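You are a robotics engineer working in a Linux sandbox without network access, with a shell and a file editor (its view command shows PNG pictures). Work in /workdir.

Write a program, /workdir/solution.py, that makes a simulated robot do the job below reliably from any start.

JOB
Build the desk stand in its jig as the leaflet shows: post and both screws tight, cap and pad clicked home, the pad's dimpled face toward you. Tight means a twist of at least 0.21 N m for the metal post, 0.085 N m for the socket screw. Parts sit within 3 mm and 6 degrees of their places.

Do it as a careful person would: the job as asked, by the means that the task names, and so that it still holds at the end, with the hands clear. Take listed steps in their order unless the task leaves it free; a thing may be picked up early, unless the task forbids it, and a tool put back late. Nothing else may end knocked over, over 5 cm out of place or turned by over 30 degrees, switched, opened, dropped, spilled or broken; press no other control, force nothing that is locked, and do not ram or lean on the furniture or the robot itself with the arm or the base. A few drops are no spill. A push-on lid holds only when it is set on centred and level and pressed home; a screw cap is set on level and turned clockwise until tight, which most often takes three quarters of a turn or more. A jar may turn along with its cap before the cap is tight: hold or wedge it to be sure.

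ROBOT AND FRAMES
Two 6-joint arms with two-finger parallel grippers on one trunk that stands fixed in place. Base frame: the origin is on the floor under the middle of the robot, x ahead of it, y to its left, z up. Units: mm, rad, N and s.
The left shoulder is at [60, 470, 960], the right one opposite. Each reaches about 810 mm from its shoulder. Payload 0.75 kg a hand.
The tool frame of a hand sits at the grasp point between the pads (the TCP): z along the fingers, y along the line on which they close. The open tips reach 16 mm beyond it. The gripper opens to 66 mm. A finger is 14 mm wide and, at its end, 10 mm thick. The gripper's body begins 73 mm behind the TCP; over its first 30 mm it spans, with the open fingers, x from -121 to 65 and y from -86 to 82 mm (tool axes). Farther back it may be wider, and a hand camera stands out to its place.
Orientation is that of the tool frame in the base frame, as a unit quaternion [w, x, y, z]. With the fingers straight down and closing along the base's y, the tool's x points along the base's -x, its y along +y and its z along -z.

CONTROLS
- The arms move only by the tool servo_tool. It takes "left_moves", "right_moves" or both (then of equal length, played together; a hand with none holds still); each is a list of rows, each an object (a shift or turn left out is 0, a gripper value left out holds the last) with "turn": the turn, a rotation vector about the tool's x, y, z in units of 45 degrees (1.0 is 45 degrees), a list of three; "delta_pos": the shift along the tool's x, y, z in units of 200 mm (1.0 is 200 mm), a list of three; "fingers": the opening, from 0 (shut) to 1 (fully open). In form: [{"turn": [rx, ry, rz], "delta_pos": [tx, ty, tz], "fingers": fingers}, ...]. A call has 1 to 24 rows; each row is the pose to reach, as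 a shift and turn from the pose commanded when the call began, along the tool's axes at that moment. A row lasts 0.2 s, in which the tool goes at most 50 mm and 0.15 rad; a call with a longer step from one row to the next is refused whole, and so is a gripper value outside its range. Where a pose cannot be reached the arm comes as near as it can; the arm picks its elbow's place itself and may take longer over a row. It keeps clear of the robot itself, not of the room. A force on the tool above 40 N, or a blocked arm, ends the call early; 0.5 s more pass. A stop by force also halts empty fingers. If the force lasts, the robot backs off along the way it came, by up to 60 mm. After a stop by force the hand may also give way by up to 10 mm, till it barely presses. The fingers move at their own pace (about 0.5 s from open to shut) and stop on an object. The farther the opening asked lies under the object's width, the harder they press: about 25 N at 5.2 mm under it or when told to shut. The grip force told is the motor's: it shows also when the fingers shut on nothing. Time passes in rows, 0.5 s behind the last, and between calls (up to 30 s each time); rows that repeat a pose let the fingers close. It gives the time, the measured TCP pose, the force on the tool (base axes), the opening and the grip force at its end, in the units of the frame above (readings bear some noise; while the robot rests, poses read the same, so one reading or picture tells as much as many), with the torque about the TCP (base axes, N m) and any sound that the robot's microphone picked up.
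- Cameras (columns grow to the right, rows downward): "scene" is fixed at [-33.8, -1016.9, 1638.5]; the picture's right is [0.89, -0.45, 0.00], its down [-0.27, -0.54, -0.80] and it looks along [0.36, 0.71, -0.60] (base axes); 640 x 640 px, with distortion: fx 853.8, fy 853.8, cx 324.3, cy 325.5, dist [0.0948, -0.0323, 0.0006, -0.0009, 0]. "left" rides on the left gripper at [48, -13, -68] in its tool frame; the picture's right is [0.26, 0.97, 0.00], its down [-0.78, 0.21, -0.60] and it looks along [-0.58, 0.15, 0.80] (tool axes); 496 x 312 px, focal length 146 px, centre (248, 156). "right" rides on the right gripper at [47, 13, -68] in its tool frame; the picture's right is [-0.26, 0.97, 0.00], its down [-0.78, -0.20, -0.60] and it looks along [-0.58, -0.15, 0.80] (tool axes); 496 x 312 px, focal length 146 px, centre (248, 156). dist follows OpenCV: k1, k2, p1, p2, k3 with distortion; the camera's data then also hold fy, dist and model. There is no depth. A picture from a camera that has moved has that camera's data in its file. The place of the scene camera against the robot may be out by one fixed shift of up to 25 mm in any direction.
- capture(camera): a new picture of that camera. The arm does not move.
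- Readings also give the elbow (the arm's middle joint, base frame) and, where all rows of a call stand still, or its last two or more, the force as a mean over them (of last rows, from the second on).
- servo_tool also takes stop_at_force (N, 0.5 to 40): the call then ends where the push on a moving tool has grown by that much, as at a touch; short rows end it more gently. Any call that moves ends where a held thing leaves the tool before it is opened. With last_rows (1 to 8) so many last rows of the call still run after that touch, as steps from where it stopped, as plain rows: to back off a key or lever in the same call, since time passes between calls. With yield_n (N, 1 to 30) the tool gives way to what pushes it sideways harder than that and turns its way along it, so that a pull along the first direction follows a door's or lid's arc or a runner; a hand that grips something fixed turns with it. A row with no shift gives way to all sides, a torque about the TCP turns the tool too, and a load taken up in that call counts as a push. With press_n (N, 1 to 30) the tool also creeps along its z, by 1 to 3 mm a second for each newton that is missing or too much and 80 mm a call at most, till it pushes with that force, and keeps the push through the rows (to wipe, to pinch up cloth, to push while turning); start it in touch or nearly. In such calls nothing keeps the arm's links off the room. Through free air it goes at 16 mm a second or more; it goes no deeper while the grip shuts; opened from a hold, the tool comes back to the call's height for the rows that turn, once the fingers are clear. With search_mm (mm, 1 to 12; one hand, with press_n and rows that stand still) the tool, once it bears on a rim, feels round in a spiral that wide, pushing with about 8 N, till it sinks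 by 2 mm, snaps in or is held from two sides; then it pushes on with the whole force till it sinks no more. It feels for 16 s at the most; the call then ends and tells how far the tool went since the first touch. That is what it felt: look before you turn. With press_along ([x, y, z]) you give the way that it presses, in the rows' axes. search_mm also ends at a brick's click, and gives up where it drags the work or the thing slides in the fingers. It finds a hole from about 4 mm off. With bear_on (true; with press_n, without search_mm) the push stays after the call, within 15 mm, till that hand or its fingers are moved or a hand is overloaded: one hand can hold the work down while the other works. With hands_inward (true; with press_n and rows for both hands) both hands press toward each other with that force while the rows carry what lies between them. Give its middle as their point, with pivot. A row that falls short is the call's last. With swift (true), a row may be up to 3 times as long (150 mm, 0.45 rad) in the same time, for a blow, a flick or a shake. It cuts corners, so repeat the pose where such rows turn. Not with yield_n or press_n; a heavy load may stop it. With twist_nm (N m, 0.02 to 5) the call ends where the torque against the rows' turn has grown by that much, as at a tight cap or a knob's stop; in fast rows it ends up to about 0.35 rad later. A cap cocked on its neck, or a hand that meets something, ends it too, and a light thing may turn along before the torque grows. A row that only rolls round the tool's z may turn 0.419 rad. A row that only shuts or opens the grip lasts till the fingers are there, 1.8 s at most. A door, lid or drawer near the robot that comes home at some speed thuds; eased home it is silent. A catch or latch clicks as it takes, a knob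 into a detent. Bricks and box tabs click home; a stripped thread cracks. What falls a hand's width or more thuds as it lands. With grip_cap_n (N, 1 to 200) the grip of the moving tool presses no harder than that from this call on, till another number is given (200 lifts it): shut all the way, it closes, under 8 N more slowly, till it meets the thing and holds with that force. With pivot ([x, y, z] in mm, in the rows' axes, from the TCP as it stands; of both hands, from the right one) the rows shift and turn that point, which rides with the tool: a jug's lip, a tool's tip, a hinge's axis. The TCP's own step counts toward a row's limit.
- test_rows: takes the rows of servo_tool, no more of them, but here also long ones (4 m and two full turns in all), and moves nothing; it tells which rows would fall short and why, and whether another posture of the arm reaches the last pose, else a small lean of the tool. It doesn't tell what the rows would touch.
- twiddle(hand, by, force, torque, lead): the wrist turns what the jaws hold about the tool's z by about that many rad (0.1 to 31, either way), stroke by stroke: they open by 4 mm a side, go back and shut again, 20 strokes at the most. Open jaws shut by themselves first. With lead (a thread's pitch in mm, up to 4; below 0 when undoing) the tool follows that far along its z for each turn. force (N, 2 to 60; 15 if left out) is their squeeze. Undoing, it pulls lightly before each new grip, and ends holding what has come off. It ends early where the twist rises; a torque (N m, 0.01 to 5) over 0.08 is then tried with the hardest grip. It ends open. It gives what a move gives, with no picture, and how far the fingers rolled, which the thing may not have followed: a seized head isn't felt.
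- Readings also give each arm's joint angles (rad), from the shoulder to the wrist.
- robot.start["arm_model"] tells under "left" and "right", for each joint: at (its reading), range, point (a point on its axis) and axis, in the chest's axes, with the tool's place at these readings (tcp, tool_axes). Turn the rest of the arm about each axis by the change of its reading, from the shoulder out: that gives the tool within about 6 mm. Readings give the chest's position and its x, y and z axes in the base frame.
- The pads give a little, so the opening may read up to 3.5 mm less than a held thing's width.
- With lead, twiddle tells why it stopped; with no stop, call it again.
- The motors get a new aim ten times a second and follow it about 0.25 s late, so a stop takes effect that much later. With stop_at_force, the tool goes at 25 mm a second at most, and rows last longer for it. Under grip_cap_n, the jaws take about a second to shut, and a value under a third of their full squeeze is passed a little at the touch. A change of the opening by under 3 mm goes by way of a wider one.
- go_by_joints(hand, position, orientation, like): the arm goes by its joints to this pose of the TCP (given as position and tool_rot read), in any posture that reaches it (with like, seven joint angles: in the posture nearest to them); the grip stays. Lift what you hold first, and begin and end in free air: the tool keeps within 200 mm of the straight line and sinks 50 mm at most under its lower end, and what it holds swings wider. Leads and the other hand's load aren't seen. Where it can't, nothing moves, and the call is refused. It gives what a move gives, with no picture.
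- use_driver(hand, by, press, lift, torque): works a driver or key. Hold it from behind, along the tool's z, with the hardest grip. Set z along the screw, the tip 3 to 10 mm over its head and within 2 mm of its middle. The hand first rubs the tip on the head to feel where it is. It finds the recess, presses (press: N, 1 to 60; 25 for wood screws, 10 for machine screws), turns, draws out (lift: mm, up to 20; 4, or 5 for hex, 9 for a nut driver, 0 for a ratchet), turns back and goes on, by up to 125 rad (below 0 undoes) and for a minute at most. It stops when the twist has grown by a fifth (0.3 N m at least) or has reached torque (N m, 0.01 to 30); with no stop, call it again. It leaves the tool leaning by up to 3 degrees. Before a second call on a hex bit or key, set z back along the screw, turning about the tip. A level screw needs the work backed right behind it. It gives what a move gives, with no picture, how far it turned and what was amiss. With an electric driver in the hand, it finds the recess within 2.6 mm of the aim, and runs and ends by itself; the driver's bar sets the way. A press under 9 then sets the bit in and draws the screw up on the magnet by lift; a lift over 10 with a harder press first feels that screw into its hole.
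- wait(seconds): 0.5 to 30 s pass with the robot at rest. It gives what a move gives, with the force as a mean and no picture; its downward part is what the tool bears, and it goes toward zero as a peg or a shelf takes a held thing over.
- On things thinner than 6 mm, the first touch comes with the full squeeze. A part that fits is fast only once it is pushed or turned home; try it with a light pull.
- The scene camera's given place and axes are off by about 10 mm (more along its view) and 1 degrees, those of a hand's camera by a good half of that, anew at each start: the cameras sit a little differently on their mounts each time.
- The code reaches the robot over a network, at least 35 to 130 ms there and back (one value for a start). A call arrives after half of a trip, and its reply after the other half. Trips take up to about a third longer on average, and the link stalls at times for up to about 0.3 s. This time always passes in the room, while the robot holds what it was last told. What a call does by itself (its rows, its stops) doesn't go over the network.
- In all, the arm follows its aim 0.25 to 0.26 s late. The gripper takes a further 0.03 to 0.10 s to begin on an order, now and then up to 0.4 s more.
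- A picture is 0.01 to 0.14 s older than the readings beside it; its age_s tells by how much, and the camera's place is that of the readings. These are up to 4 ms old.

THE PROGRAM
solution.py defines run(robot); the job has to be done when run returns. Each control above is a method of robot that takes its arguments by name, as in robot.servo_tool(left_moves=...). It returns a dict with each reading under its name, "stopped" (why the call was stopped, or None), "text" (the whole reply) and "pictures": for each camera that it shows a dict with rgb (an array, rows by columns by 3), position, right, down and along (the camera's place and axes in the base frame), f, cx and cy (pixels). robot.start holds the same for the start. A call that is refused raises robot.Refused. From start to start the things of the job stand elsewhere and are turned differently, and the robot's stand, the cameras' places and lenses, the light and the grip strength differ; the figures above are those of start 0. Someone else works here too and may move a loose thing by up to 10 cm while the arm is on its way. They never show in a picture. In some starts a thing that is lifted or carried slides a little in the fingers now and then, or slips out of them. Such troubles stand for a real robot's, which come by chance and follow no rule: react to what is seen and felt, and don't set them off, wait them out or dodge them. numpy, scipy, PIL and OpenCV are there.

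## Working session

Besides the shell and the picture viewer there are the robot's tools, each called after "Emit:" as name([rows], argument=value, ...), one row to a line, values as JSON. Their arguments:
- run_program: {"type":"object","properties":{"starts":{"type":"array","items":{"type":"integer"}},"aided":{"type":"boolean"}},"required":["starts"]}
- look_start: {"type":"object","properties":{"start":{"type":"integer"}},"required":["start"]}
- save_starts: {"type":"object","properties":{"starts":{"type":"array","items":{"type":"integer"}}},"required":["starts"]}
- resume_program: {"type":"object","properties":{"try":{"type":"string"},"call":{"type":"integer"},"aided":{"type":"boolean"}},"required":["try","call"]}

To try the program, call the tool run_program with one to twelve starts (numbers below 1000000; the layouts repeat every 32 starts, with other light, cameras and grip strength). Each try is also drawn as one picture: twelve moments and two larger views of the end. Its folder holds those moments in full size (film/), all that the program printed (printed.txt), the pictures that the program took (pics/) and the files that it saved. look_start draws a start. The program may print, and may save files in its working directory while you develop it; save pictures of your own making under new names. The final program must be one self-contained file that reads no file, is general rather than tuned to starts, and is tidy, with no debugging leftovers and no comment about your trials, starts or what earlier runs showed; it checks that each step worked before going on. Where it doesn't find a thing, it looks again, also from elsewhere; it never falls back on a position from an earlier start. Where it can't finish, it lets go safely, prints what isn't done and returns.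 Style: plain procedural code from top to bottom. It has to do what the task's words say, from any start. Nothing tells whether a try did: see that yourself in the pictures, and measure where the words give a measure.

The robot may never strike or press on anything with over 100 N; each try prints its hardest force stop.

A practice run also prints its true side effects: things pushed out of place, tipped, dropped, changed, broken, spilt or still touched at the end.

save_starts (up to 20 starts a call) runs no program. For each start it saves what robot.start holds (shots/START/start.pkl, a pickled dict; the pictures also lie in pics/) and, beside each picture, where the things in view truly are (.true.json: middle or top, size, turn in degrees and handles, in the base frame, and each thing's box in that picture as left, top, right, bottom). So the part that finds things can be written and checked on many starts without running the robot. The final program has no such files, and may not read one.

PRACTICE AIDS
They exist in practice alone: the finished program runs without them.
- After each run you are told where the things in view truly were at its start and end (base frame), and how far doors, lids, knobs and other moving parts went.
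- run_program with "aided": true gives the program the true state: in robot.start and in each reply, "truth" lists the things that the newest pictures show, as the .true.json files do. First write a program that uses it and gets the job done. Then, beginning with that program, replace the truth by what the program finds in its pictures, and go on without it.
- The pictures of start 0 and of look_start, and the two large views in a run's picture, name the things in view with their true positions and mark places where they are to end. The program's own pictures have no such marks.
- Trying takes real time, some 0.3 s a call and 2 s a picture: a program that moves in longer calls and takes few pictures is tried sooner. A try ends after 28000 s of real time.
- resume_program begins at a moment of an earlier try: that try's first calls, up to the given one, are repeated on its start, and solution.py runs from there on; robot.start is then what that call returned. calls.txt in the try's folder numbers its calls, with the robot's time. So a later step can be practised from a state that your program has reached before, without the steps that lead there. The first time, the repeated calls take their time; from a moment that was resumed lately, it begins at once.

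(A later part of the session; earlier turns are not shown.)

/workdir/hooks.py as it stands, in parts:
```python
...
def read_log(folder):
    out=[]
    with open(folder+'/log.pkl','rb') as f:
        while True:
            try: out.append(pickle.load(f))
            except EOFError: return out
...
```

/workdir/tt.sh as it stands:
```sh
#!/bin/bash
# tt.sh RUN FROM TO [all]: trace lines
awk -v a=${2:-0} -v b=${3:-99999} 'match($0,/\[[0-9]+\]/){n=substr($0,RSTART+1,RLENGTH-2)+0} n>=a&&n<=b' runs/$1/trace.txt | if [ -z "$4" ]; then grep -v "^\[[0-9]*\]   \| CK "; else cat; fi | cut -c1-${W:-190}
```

View /workdir/v/a.png

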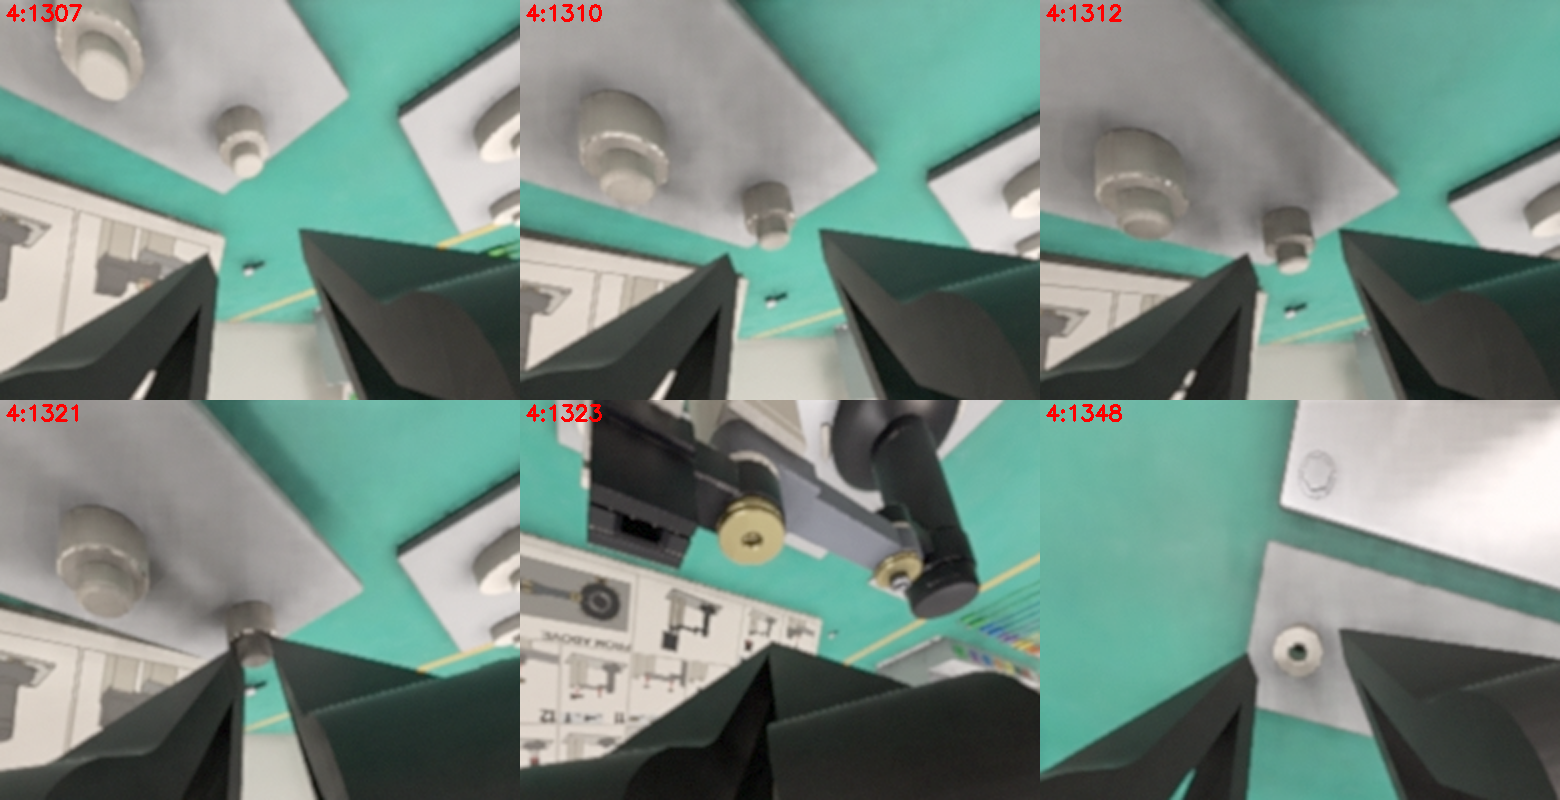

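```bash
cd /workdir; python - <<'E'
import hooks,numpy as np
for s in (4,1,10,9):
    last=set();print('start',s)
    for n,name,k,r in hooks.read_log('runs/039_start%d'%s):
        for t in r.get('truth') or []:
            if 'socket' in t['name']:
                key=(tuple((np.array(t['centre'])//12).astype(int)),t['tilt']>30)
                if key not in last and t['centre'][2]<772: last.add(key); print('  ',n,t['centre'],t['tilt'])
E
W=150 ./tt.sh 039_start4 50 130 | head -20;  W=150 ./tt.sh 039_start1 50 260 | head -20; W=150 ./tt.sh 039_start10 50 220 | head -20
```

```text
start 4
   0 [350.0, -9.0, 767.0] 0
   110 [295.0, 174.0, 769.0] 3
   112 [294.0, 175.0, 765.0] 3
start 1
   0 [524.0, -226.0, 759.0] 0
   0 [266.0, 40.0, 759.0] 0
   55 [276.0, 89.0, 754.0] 78
   1087 [440.0, -2.0, 754.0] 78
start 10
   11 [321.0, 28.0, 759.0] 0
   15 [446.0, -190.0, 767.0] 0
   1352 [374.0, -109.0, 763.0] 85
   1353 [379.0, -97.0, 762.0] 78
start 9
   13 [468.0, -229.0, 759.0] 0
   28 [466.0, -182.0, 759.0] 0
[56] approach screw1 True 0.44 est[347  -5 758] err(-3.2 3.6 0.0) tilt 0
[61] approach screw2 False 0.02 est[556 142 750] err(206.0 151.0 -8.0) tilt 0
[68] approach screw2 False 0.28 est[307 -33 758] err(-43.5 -24.3 0.0) tilt 0
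[73] approach screw2 False 0.16 est[308 -33 750] err(-42.1 -24.4 -8.0) tilt 0
[79] approach screw2 False 0.21 est[303  17 750] err(-46.7 26.5 -8.0) tilt 0
[84] approach screw2 False 0.25 est[301  20 758] err(-48.5 29.0 -0.0) tilt 0
[88] approach screw2 False 0.12 est[ 502 -444  753] err(152.0 -435.0 -5.0) tilt 0
[88] PLAN screw1 left cost 6.2 tilt 6 w 9.6 relay [290. 180.]
[93] approach screw1 True 0.46 est[346  -5 758] err(-4.0 3.5 -0.0) tilt 0
[107] pick screw1    gap 8.4 est[348  -7 784] err(-2.4 3.0 -0.4) tilt 0
s4:3.5 s3:0.2 [123]   look l screw1:0.50
[123] set_down screw1    est[288 182 750] err(-4.8 2.6 -0.0) tilt 0
[56] approach screw1 False 0.10 est[266  40 750] err(-10.0 -49.0 5.0) tilt 78
[61] approach screw1 True 0.47 est[ 519 -231  750] err(-4.9 -4.6 0.0) tilt 0
[67] approach screw2 False 0.36 est[ 309 -184  750] err(-214.6 42.0 -0.0) tilt 0
[73] approach screw2 False 0.25 est[ 459 -360  753] err(-65.3 -133.7 3.0) tilt 0
[80] approach screw2 False 0.17 est[434 300 750] err(158.0 211.0 5.0) tilt 78
[85] approach screw2 False 0.32 est[414  62 750] err(137.7 -27.4 5.0) tilt 78
[102] approach screw2 False 0.29 est[311  17 758] err(-213.4 243.5 8.0) tilt 0
[105] approach screw2 False 0.14 est[404  56 758] err(-120.0 282.0 8.0) tilt 0
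[110] approach screw2 False 0.16 est[506  46 753] err(-18.0 272.0 3.0) tilt 0
[115] approach screw2 False 0.23 est[310  52 758] err(-214.0 278.0 8.0) tilt 0
[168] approach screw2 True 0.45 est[270  86 750] err(-5.8 -3.0 5.0) tilt 78
[168] find_again screw2    est[270  86 750] err(-5.8 -3.0 5.0) tilt 78
[168] PLAN foot left cost 1.5 tilt 6 w 15.6 
[172] approach foot True 0.68 est[343 171 750] err(-1.2 -0.2 -0.0) tilt 0 yaw -69/-68
[186] pick foot    gap 14.6 est[344 171 774] err(-1.3 -0.8 -0.9) tilt 0 yaw -68/-68
[190] bring foot   (0.2 0.6 13.4) gap 14.6 est[362   5 771] err(-2.8 -2.0 -0.7) tilt 0 yaw -90/-89
[208] (0.2 0.6 13.4) lined (-0.7 -0.9 8.3)
s6:5.2 s4:1.1 s3:0.2 [215] (-1.4 -0.8 1.8) wiggle 4.2: 3.4 (1.1 -1.3 -1.6)
[215] enter foot True  (1.1 -1.3 -1.6) gap 14.6 est[363   3 756] err(-0.9 -1.9 -1.7) tilt 0 yaw -91/-90
s3:-0.0 s3:-0.0 [219] lower foot True  (1.2 -1.5 -1.5) gap 14.6 est[363   3 756] err(-1.8 -2.1 -1.7) tilt 0 yaw -91/-90
[58] approach screw1 True 0.48 est[321  32 750] err(-0.0 3.9 0.0) tilt 0
[64] approach screw2 False 0.30 est[362 -35 750] err(40.9 -63.3 0.0) tilt 0
[71] approach screw2 False 0.33 est[ 365 -232  750] err(43.6 -259.5 -0.0) tilt 0
[77] approach screw2 False 0.31 est[357 -36 758] err(36.5 -64.1 8.0) tilt 0
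[83] approach screw2 False 0.26 est[463  16 750] err(142.0 -11.7 -0.0) tilt 0
[90] approach screw2 False 0.22 est[ 507 -349  753] err(61.3 -158.8 -5.0) tilt 0
[104] approach screw2 False 0.29 est[361 -35 750] err(40.3 -62.5 0.0) tilt 0
[110] approach screw2 False 0.21 est[360  16 750] err(39.5 -11.9 0.0) tilt 0
[115] approach screw2 False 0.27 est[462  16 750] err(141.0 -11.5 -0.0) tilt 0
[167] approach screw2 True 0.44 est[320  31 750] err(-1.1 3.2 0.0) tilt 0
[167] find_again screw2    est[320  31 750] err(-1.1 3.2 0.0) tilt 0
[167] PLAN foot left cost 2.4 tilt 18 w 15.6 
[171] approach foot True 0.58 est[409 113 750] err(-1.5 3.7 -0.0) tilt 0 yaw -73/-74
[179] pick foot    gap 14.8 est[409 113 775] err(-1.5 4.5 -0.2) tilt 0 yaw -74/-74
[183] bring foot   (0.3 0.2 10.9) gap 14.8 est[415 -41 769] err(-0.1 3.6 0.7) tilt 1 yaw -89/-90
[200] (0.3 0.2 10.9) lined (0.9 -1.4 9.0)
s6:7.5 s2:2.0 [204] enter foot True  (-0.5 1.7 -0.4) gap 14.8 est[414 -40 757] err(0.1 5.1 -0.6) tilt 1 yaw -90/-90
s4:0.1 s3:0.1 [208] lower foot True  (-0.4 1.5 -0.6) gap 14.8 est[414 -40 757] err(0.2 4.9 -0.8) tilt 0 yaw -90/-90
[211] let_go foot True 0.56 lie(-0.3 -0.1 -0.6 -0.8 0.2 0.7)  est[414 -41 757] err(-0.5 3.7 -0.7) tilt 0 yaw -89/-90
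[211] PLAN weight1 left cost 4.5 tilt 18 w 56 
```

```bash
cd /workdir; wc -l src/*; cat src/p1*; cat ed.py; cat build.py
```

```text
  275 src/p1_geometry.py
  165 src/p2_filter.py
  242 src/p3_sight.py
  256 src/p4_motion.py
  260 src/p5_finding.py
  488 src/p6_handling.py
  146 src/p7_job.py
 1832 total
"""Builds the desk stand of the leaflet in its jig.

The hand cameras are matched against edge models of the parts. One Kalman filter holds the
errors of both arms and the pose of every thing, so a held part and its seat are always
known against each other. Lengths are in mm, angles in rad, poses are 4 x 4 matrices.
"""
import functools

import cv2
import numpy as np
from scipy.spatial.transform import Rotation

# ---------------------------------------------------------------- poses

DEG = np.pi / 180
UP = np.array([0., 0., 1.])
DOWN = np.diag([-1., 1., -1.])
FREE = 1e4


def frame(R=np.eye(3), p=(0, 0, 0)):
    T = np.eye(4)
    T[:3, :3], T[:3, 3] = R, p
    return T


def rot_y(a):
    c, s = np.cos(a), np.sin(a)
    return np.array([[c, 0, s], [0, 1, 0], [-s, 0, c]])


def rot_z(a):
    c, s = np.cos(a), np.sin(a)
    return np.array([[c, -s, 0], [s, c, 0], [0, 0, 1]])


def at(x=0., y=0., z=0., yaw=0.):
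    return frame(rot_z(yaw), (x, y, z))


def yaw_of(T):
    return np.arctan2(T[1, 0], T[0, 0])


def wrap(a):
    return (a + np.pi) % (2 * np.pi) - np.pi


def invert(T):
    return frame(T[:3, :3].T, -T[:3, 3] @ T[:3, :3])


def apply(T, points):
    return points @ T[:3, :3].T + T[:3, 3]


def from_twist(d):
    return frame(Rotation.from_rotvec(d[3:]).as_matrix(), d[:3])


def to_twist(T):
    return np.r_[T[:3, 3], Rotation.from_matrix(T[:3, :3]).as_rotvec()]


def adjoint(T):
    A = np.zeros((6, 6))
    A[:3, :3] = A[3:, 3:] = T[:3, :3]
    A[:3, 3:] = np.cross(T[:3, 3], T[:3, :3].T).T
    return A


def spread(side, height, lean, turn):
    """Standard deviations of a pose: mm sideways, mm upward, degrees of lean and of turn."""
    return np.array([side, side, height, lean * DEG, lean * DEG, turn * DEG])


# ---------------------------------------------------------------- the robot

HANDS = ('left', 'right')
OTHER = {'left': 'right', 'right': 'left'}
SIDE = {'left': -1, 'right': 1}
SHOULDER = {'left': np.array([60., 470., 960.]), 'right': np.array([60., -470., 960.])}
UPPER_ARM, FOREARM, WRIST = np.array([59.55, 0., 299.95]), 300., 199.8
JOINT_LOW = np.array([-2.9, -1.7, 0.3, -2.9, 0.15, -2.9])
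JOINT_HIGH = np.array([2.9, 1.17, 3.0, 2.9, 2.1, 2.9])
OPENING = 66.
MOUNT = {hand: frame(Rotation.from_matrix([[-.2560 * s, -.7750, -.5778], [.9667, -.2053 * s, -.1530 * s],
                                           [0, -.5977, .8017]]).as_matrix(), (48, 12.9 * s, -67.6))
         for hand, s in SIDE.items()}
# A finger in tool axes, y counted outward from its gripping face: the hulls of its two halves, its clear edges.
FINGER_BLADE = np.array([[7.3, .2, 16.8], [.4, .1, 16.6], [-2.4, .7, 11.6], [9.7, 3.4, 13.9], [18.2, 21.2, -27.4],
                         [-23, 6.3, -46.4], [22, 7.4, -55], [-26, 7, -64], [22, 7, -62]])
FINGER_ROOT = np.array([[18.2, 21.2, -27.4], [20, 31, -36], [22, 41, -48], [22, 45, -60], [22, 7.4, -55], [0, 9, -62]])
FINGER_EDGES = np.array([[[7.3, .25, 16.77], [.43, .15, 16.55], [3, 1, 8]],
                         [[-2.37, .68, 11.63], [-22.96, 6.29, -46.42], [0, 2, 0]],
                         [[9.67, 3.39, 13.85], [18.15, 21.2, -27.43], [10, 4, -15]],
                         [[5.63, 3.61, -13.82], [10.53, 6.2, -39.86], [14, 5, -25]],
                         [[21.98, 7.41, -55.19], [.26, 9.52, -54.76], [10, 8, -62]],
                         [[13.7, 6.67, -45.32], [20.88, 7.58, -53.01], [22, 6, -42]]])


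def chain(hand, q):
    """The tool's pose at joint angles q, each joint's axis and a point on it, and the links' directions."""
    s, shoulder = SIDE[hand], SHOULDER[hand]
    R1 = rot_z(s * q[0]) @ rot_y(q[1])
    R3 = R1 @ rot_y(q[2]) @ rot_z(s * q[3])
    R5 = R3 @ rot_y(q[4]) @ rot_z(s * q[5])
    elbow = shoulder + R1 @ UPPER_ARM
    wrist = elbow + FOREARM * R3[:, 2]
    axes = np.array([s * UP, R1[:, 1], R1[:, 1], s * R3[:, 2], R3[:, 1], s * R5[:, 2]])
    points = np.array([shoulder, shoulder, elbow, wrist, wrist, wrist])
    links = np.array([(elbow - shoulder) / FOREARM, R3[:, 2], R5[:, 2], R5[:, 0]])
    return frame(R5, wrist + WRIST * R5[:, 2]), axes, points, links


def joints_for(hand, T):
    s, R = SIDE[hand], T[:3, :3]
    w = T[:3, 3] - WRIST * R[:, 2] - SHOULDER[hand]
    upper, crook = np.linalg.norm(UPPER_ARM), np.arctan2(UPPER_ARM[0], UPPER_ARM[2])
    bend = np.arccos(np.clip((w @ w - upper ** 2 - FOREARM ** 2) / (2 * upper * FOREARM), -1, 1))
    waist = np.arctan2(w[1], w[0])
    lean = np.arctan2(np.hypot(w[0], w[1]), w[2]) - np.arctan2(FOREARM * np.sin(bend), upper + FOREARM * np.cos(bend))
    M = (rot_z(waist) @ rot_y(lean + bend)).T @ R
    return np.array([s * waist, lean - crook, bend + crook, s * np.arctan2(M[1, 2], M[0, 2]),
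                     np.arccos(np.clip(M[2, 2], -1, 1)), s * np.arctan2(M[2, 1], -M[2, 0])])


def stretch(hand, T):
    return np.linalg.norm(T[:3, 3] - WRIST * T[:3, 2] - SHOULDER[hand])


# ---------------------------------------------------------------- the things

TABLE = 750.
DISC, BLOCK = 0, 1


def disc(x, y, z0, z1, radius, hole=0., edged=True):
    return DISC, x, y, z0, z1, radius, hole, 0., edged


def block(x, y, z0, z1, length, width, yaw=0., edged=True):
    return BLOCK, x, y, z0, z1, length / 2, width / 2, yaw * DEG, edged


def tower(x, length, top):
    return [block(x, 0, 8, top, length, 33.6)] + [block(x, y, top, top + 5.5, length, 4.5) for y in (-14.55, 14.55)]


BOARD_POSTS = -107.5 + 43 * np.arange(6)
SHAPES = {
    'jig': [block(68, 0, 0, 8, 263, 122)] + tower(136.5, 28, 142) + tower(175.5, 20, 158.5)
    + [block(48.6 * np.cos(a * DEG), 48.6 * np.sin(a * DEG), 8, 12, 5.5, 24, a) for a in (45, 135, 225, 315)]
    + [block(x, -52.3, 8, 13, 6, 11) for x in (-9.4, 9.4)],
    'tray': [block(0, 0, 0, 3, 165, 70)] + [s for x in (-47.5, 47.5) for s in (disc(x, 0, 3, 16, 13), disc(x, 0, 16, 21, 6.5))],
    'board': [block(0, 0, 0, 3, 250, 60)] + [disc(x, 0, 3, 16, 7.5) for x in BOARD_POSTS[:4]]
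    + [disc(x, 0, 16, 21, 5.3) for x in BOARD_POSTS[:2]] + [disc(x, 0, 3, 17, 8.2, 3.7) for x in BOARD_POSTS[4:]],
    'rack': [block(0, -35, 0, 3, 180, 125), block(42, -62, 3, 20, 40, 52, edged=False), block(-48, -62, 3, 20, 14, 52, edged=False)]
    + [block(x, 0, 3, 48, 12, 30, edged=False) for x in (-33, 33)],
    'foot': [disc(0, 0, 0, 3.5, 45), block(0, -50, 0, 3.5, 12, 14), disc(0, 0, 3.5, 34.5, 7.8), disc(0, 0, 34.5, 52, 3.6)],
    'weight': [disc(0, 0, 0, 6, 28, 8.3)],
    'dome': [disc(0, 0, 0, 4, 45), disc(0, 0, 4, 14, 38, edged=False), disc(0, 0, 14, 24, 26, edged=False),
             disc(0, 0, 24, 33, 19.5, 7.9)],
    'post': [disc(0, 0, 0, 81, 16), disc(0, 0, 81, 111, 10.6)],
    'sleeve': [disc(0, 0, 0, 80, 20, 17.2)],
    'collar': [disc(0, 0, 0, 19, 21, 11.9), block(30, 0, 0, 12, 30, 17.4), disc(50, 0, 0, 12, 12), disc(50, 0, 12, 30.5, 5.1, 3.2)],
    'cap': [disc(0, 0, 0, 11, 19.6), disc(0, 0, 11, 15, 12, edged=False)],
    'nylon': [disc(0, 0, 0, 2, 12, 5.8)],
    'arm': [disc(0, 0, 0, 13.3, 12, 6), block(40, 0, 0, 13.3, 66, 17.5), block(80.3, 0, 0, 13.3, 17.4, 24), disc(89, 0, 0, 13.3, 12),
            disc(89, 0, 13.3, 32, 5.1, 3.2)],
    'cup': [disc(0, 0, 0, 5.4, 11, 3.2)],
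    'screw': [disc(0, 0, 0, 12, 3), disc(0, 0, 12, 18, 4.8, 2.7)],
    'holder': [disc(0, 0, 0, 13.3, 12, 6), block(15, 0, 0, 13.3, 14, 17.5), block(34, 0, 0, 3, 24, 24), block(34, 0, 3, 32, 24, 17.5)],
    'pad': [block(0, 0, 19, 123, 86, 8), block(0, 0, 0, 19, 12, 4)],
}
# The leaning leaflet and the wall behind it, from the leaflet's lower edge.
BACKDROP = [block(0, 100 + 16 * k, -5, 30 * (k + 1), 426, 200) for k in range(9)] + [block(0, 245, -5, 600, 1600, 100)]
FORKS = {'arm': np.array([136.5, 0, 141.5]), 'holder': np.array([175.5, 0, 157.5])}
FIXTURES = ('jig', 'tray', 'board', 'rack')
ROUND = ('weight', 'dome', 'post', 'sleeve', 'cap', 'nylon', 'cup', 'screw')


def kind_of(name):
    return name.rstrip('12')


def edge_points(solids, eye, step):
    """Points and directions along the edges that the solids show to an eye."""
    points, ways, owners = [], [], []

    def line(a, b, owner):
        a, b = np.array(a, float), np.array(b, float)
        length = np.linalg.norm(b - a)
        n = int(length / step + .5)
        if n:
            points.append(a + np.outer((np.arange(n) + .5) / n, b - a))
            ways.append(np.tile((b - a) / length, (n, 1)))
            owners.append(np.full(n, owner))

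    for owner, (form, x, y, z0, z1, a, b, yaw, edged) in enumerate(solids):
        if edged and form == DISC:
            for r in (a, b) if b else (a,):
                t = np.linspace(0, 2 * np.pi, max(12, int(2 * np.pi * r / step)), endpoint=False)
                for z in (z0, z1):
                    points.append(np.c_[x + r * np.cos(t), y + r * np.sin(t), np.full(len(t), z)])
                    ways.append(np.c_[-np.sin(t), np.cos(t), 0 * t])
                    owners.append(np.full(len(t), owner))
            away = np.hypot(eye[0] - x, eye[1] - y)
            for s in (-1, 1) if away > 1.05 * a else ():
                t = np.arctan2(eye[1] - y, eye[0] - x) + s * np.arccos(a / away)
                foot = x + a * np.cos(t), y + a * np.sin(t)
                line((*foot, z0), (*foot, z1), owner)
        elif edged:
            corners = np.array([[a, b], [-a, b], [-a, -b], [a, -b]]) @ rot_z(yaw)[:2, :2].T + [x, y]
            for i in range(4):
                line((*corners[i], z0), (*corners[i], z1), owner)
                for z in (z0, z1):
                    line((*corners[i], z), (*corners[i - 1], z), owner)
    points, ways, owners = np.vstack(points), np.vstack(ways), np.concatenate(owners)
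    tops = np.array([s[4] for s in solids])[owners]
    keep = np.ones(len(points), bool)
    for k, solid in enumerate(solids):
        keep &= (owners == k) | (tops > solid[4] + .3) | (clearance([solid], points) > .05)
    return points[keep], ways[keep]


def clearance(solids, points):
    """How far each point lies outside the solids (below zero: inside)."""
    nearest = np.full(points.shape[:-1], FREE)
    for form, x, y, z0, z1, a, b, yaw, _ in solids:
        p = points[..., :2] - [x, y]
        if form == DISC:
            r = np.hypot(p[..., 0], p[..., 1])
            side = np.maximum(r - a, b - r) if b else r - a
        else:
            side = (abs(p @ rot_z(yaw)[:2, :2]) - [a, b]).max(-1)
        nearest = np.minimum(nearest, np.maximum(side, np.maximum(z0 - points[..., 2], points[..., 2] - z1)))
    return nearest


def hidden(solids, points, eye, grow):
    """Which points the solids, grown a little, hide from an eye."""
    out = np.zeros(len(points), bool)
    sight = eye - points + 1e-9
    for form, x, y, z0, z1, a, b, yaw, _ in solids:
        u, v = (z0 - grow - points[:, 2]) / sight[:, 2], (z1 + grow - points[:, 2]) / sight[:, 2]
        enter, leave = np.maximum(np.minimum(u, v), 0), np.minimum(np.maximum(u, v), 1)
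        p, d = points[:, :2] - [x, y], sight[:, :2]
        if form == DISC:
            dd, pd = (d * d).sum(1), (p * d).sum(1)
            half = np.sqrt(np.maximum(pd * pd - dd * ((p * p).sum(1) - (a + grow) ** 2), 0))
            enter, leave = np.maximum(enter, (-pd - half) / dd), np.minimum(leave, (half - pd) / dd)
            hit = leave > enter
            if b:
                hit &= np.maximum(np.hypot(*(p + d * enter[:, None]).T), np.hypot(*(p + d * leave[:, None]).T)) > b - grow
        else:
            R, size = rot_z(yaw)[:2, :2], np.array([a, b]) + grow
            u, v = (-size - p @ R) / (d @ R), (size - p @ R) / (d @ R)
            hit = np.minimum(leave, np.maximum(u, v).min(1)) > np.maximum(enter, np.minimum(u, v).max(1))
        out |= hit
    return out


def extent(solids):
    """The middle and the radius of a ball round the solids."""
    ends = np.array([[x + sx * reach, y + sy * reach, z] for form, x, y, z0, z1, a, b, _, _ in solids
                     for reach in [np.hypot(a, b) if form == BLOCK else a]
                     for sx, sy in ((1, 0), (-1, 0), (0, 1), (0, -1)) for z in (z0, z1)])
    middle = (ends.min(0) + ends.max(0)) / 2
    return middle, np.linalg.norm(ends - middle, axis=1).max()


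BALL = {kind: extent(solids) for kind, solids in SHAPES.items()}


def sub(f,a,b,n=1):
    s=open(f).read(); assert a in s,(f,a); open(f,'w').write(s.replace(a,b,n))
def cut(f,a,b,new):
    s=open(f).read(); i=s.index(a); j=s.index(b,i) if b else len(s); open(f,'w').write(s[:i]+new+s[j:])
g,k,v,m,f,h,j=['src/p%d_%s.py'%(i+1,n) for i,n in enumerate('geometry filter sight motion finding handling job'.split())]
import glob,sys
src=''.join(open(f).read() for f in sorted(glob.glob('/workdir/src/p*.py')))
open('/workdir/main.py','w').write(src.rstrip()+'\n')
```

```bash
cd /workdir; cat src/p2*
```

```text
# ---------------------------------------------------------------- what is known, and how well

NAMES = ('jig', 'tray', 'board', 'rack', 'foot', 'weight1', 'weight2', 'dome', 'post', 'sleeve', 'collar', 'cap',
         'nylon1', 'nylon2', 'arm', 'cup1', 'cup2', 'screw1', 'screw2', 'holder', 'pad')
# The errors of an arm: joint offsets, play in the joints, sag (joint, link that loads it), the camera's seat.
SAG = ((1, 0), (1, 1), (1, 2), (2, 1), (2, 2), (3, 2), (4, 2), (3, 3), (4, 3), (5, 3))
PLAY, DRIFT = .17 * DEG, .1 * DEG
ARM_SPREAD = np.r_[np.array([1.2, 1.2, 1.2, 2, 2, 2]) * DEG, [PLAY] * 6,
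                   np.array([.6, .7, .4, .6, .5, 1.2, 1.2, .4, .4, .4]) * DEG, spread(5, 6.5, .5, .5)]
ARM_SIZE = len(ARM_SPREAD)
SLOT = {hand: i * ARM_SIZE + np.arange(ARM_SIZE) for i, hand in enumerate(HANDS)}
SLOT.update({name: 2 * ARM_SIZE + 6 * i + np.arange(6) for i, name in enumerate(NAMES)})
SIZE = 2 * ARM_SIZE + 6 * len(NAMES)

READING = spread(.07, .07, .05, .05)

state = {}
things = {}


def begin(robot):
    things.clear()
    state.clear()
    state.update(robot=robot, random=np.random.default_rng(0), built=[], done=[], command=dict.fromkeys(HANDS), mount={},
                 sounds='', lost={}, dropped=None, trim={hand: np.zeros(3) for hand in HANDS},
                 errors={hand: np.zeros(ARM_SIZE) for hand in HANDS}, joints={hand: np.zeros(6) for hand in HANDS},
                 cov=np.diag(np.r_[ARM_SPREAD, ARM_SPREAD, np.zeros(6 * len(NAMES))] ** 2))
    take_reply(robot.start)
    for hand in HANDS:
        tool = camera_reading(robot.start['pictures'][hand]) @ invert(MOUNT[hand])
        state['mount'][hand] = frame(p=-apply(invert(tool), np.array(robot.start[hand + '_position']))) @ MOUNT[hand]


def camera_reading(picture):
    axes = np.array([picture['right'], picture['down'], picture['along']]).T
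    return frame(Rotation.from_matrix(axes).as_matrix(), picture['position'])


def joints_at(hand, T, rough, deviation):
    """Joint angles that agree best with a pose reading and with rough angles."""
    q = rough
    for _ in range(2):
        F, axes, points, _ = chain(hand, q)
        J = np.c_[np.cross(axes, T[:3, 3] - points), axes].T / READING[:, None]
        miss = np.r_[T[:3, 3] - F[:3, 3], Rotation.from_matrix(T[:3, :3] @ F[:3, :3].T).as_rotvec()] / READING
        q = q + np.linalg.solve(J.T @ J + np.eye(6) / deviation ** 2, J.T @ miss + (rough - q) / deviation ** 2)
    return q


def take_reply(reply):
    state['reply'] = reply
    for hand in HANDS:
        T = frame(Rotation.from_quat(np.roll(reply[hand + '_tool_rot'], -1)).as_matrix(), reply[hand + '_position'])
        set_joints(hand, joints_at(hand, T, np.delete(reply[hand + '_joint angles'], 2), .04 * DEG))
    return reply


def gap_of(hand):
    return state['reply'][hand + '_finger_gap']


def set_joints(hand, q):
    """Notes new joint readings. The play of each joint that moved is unknown again, and its offset drifts."""
    moved = abs(q - state['joints'][hand])
    kept = np.exp(-.25 * (moved / PLAY) ** 2)
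    offsets, slots, cov = SLOT[hand][:6], SLOT[hand][6:12], state['cov']
    cov[offsets, offsets] += DRIFT ** 2 * np.minimum(moved + moved.mean(), 1)
    cov[slots] *= kept[:, None]
    cov[:, slots] *= kept
    cov[slots, slots] += PLAY ** 2 * (1 - kept ** 2)
    state['errors'][hand][6:12] *= kept
    state['joints'][hand] = q


def error_basis(hand, q):
    _, axes, _, links = chain(hand, q)
    moments = axes @ np.cross(UP, links).T
    basis = np.c_[np.eye(6), np.eye(6), np.zeros((6, len(SAG)))]
    for k, (joint, link) in enumerate(SAG):
        basis[joint, 12 + k] = moments[joint, link]
    return basis


def locate(name):
    """The true pose of a hand, a thing or the room (None), and how it hangs on the filter's state."""
    J = np.zeros((6, SIZE))
    if name is None:
        return np.eye(4), J
    if name in HANDS:
        q = state['joints'][name]
        basis = error_basis(name, q)
        T, axes, points, _ = chain(name, q + basis @ state['errors'][name][:-6])
        J[:, SLOT[name][:-6]] = np.c_[np.cross(points, axes), axes].T @ basis
        return T, J
    T, J = locate(things[name]['on'])
    T = T @ things[name]['pose']
    J[:, SLOT[name]] = adjoint(T)
    return T, J


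def pose_of(name):
    return pose_of(things[name]['on']) @ things[name]['pose'] if name in things else locate(name)[0]


def camera_seat(hand):
    d = state['errors'][hand][-6:]
    return frame(from_twist(d)[:3, :3] @ MOUNT[hand][:3, :3], MOUNT[hand][:3, 3] + d[:3])


def locate_camera(hand):
    T, J = locate(hand)
    seat = camera_seat(hand)
    J[:, SLOT[hand][-6:]] = adjoint(T @ frame(p=seat[:3, 3]))
    return T @ seat, J


def correct(J, information, twist):
    """Kalman step for a measured twist that hangs on the state by J."""
    PJ = state['cov'] @ J.T
    gain = PJ @ np.linalg.solve(np.eye(6) + information @ J @ PJ, information)
    change, cov = gain @ twist, state['cov'] - gain @ PJ.T
    state['cov'] = (cov + cov.T) / 2
    for hand in HANDS:
        state['errors'][hand] += change[SLOT[hand]]
    for name, thing in things.items():
        thing['pose'] = thing['pose'] @ from_twist(change[SLOT[name]])


def loosen(name, deviations, axes=np.eye(4)):
    """Adds doubt to a thing's pose, given in axes that are placed in the thing's own frame."""
    A = adjoint(axes)
    state['cov'][np.ix_(SLOT[name], SLOT[name])] += A @ np.diag(deviations ** 2) @ A.T


def put(name, on, pose, deviations):
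    """Starts a thing afresh at a pose on another one."""
    things[name] = {'on': on, 'pose': pose}
    state['cov'][SLOT[name]] = 0
    state['cov'][:, SLOT[name]] = 0
    loosen(name, deviations)


def hand_over(name, on):
    """From now on the thing rides on another one, or on a hand, or on the room."""
    (T, J), (base, base_J) = locate(name), locate(on)
    A = np.eye(SIZE)
    A[SLOT[name]] = adjoint(invert(T)) @ (J - base_J)
    state['cov'] = A @ state['cov'] @ A.T
    things[name] = {'on': on, 'pose': invert(base) @ T}


def pin(name, spot, base, place, deviations):
    """Tells the filter that a spot of a thing lies at a place of its base, within the deviations."""
    (T, J), (B, base_J) = locate(name), locate(base)
    T, B = T @ spot, B @ place
    correct(adjoint(invert(B)) @ (J - base_J), np.diag(deviations ** -2.), -to_twist(invert(B) @ T))


def doubt(name, base, spot=np.eye(4)):
    """Standard deviations of a spot of a thing against its base."""
    (T, J), (_, base_J) = locate(name), locate(base)
    J = adjoint(invert(T @ spot)) @ (J - base_J)
    return np.sqrt(np.diag(J @ state['cov'] @ J.T))
```

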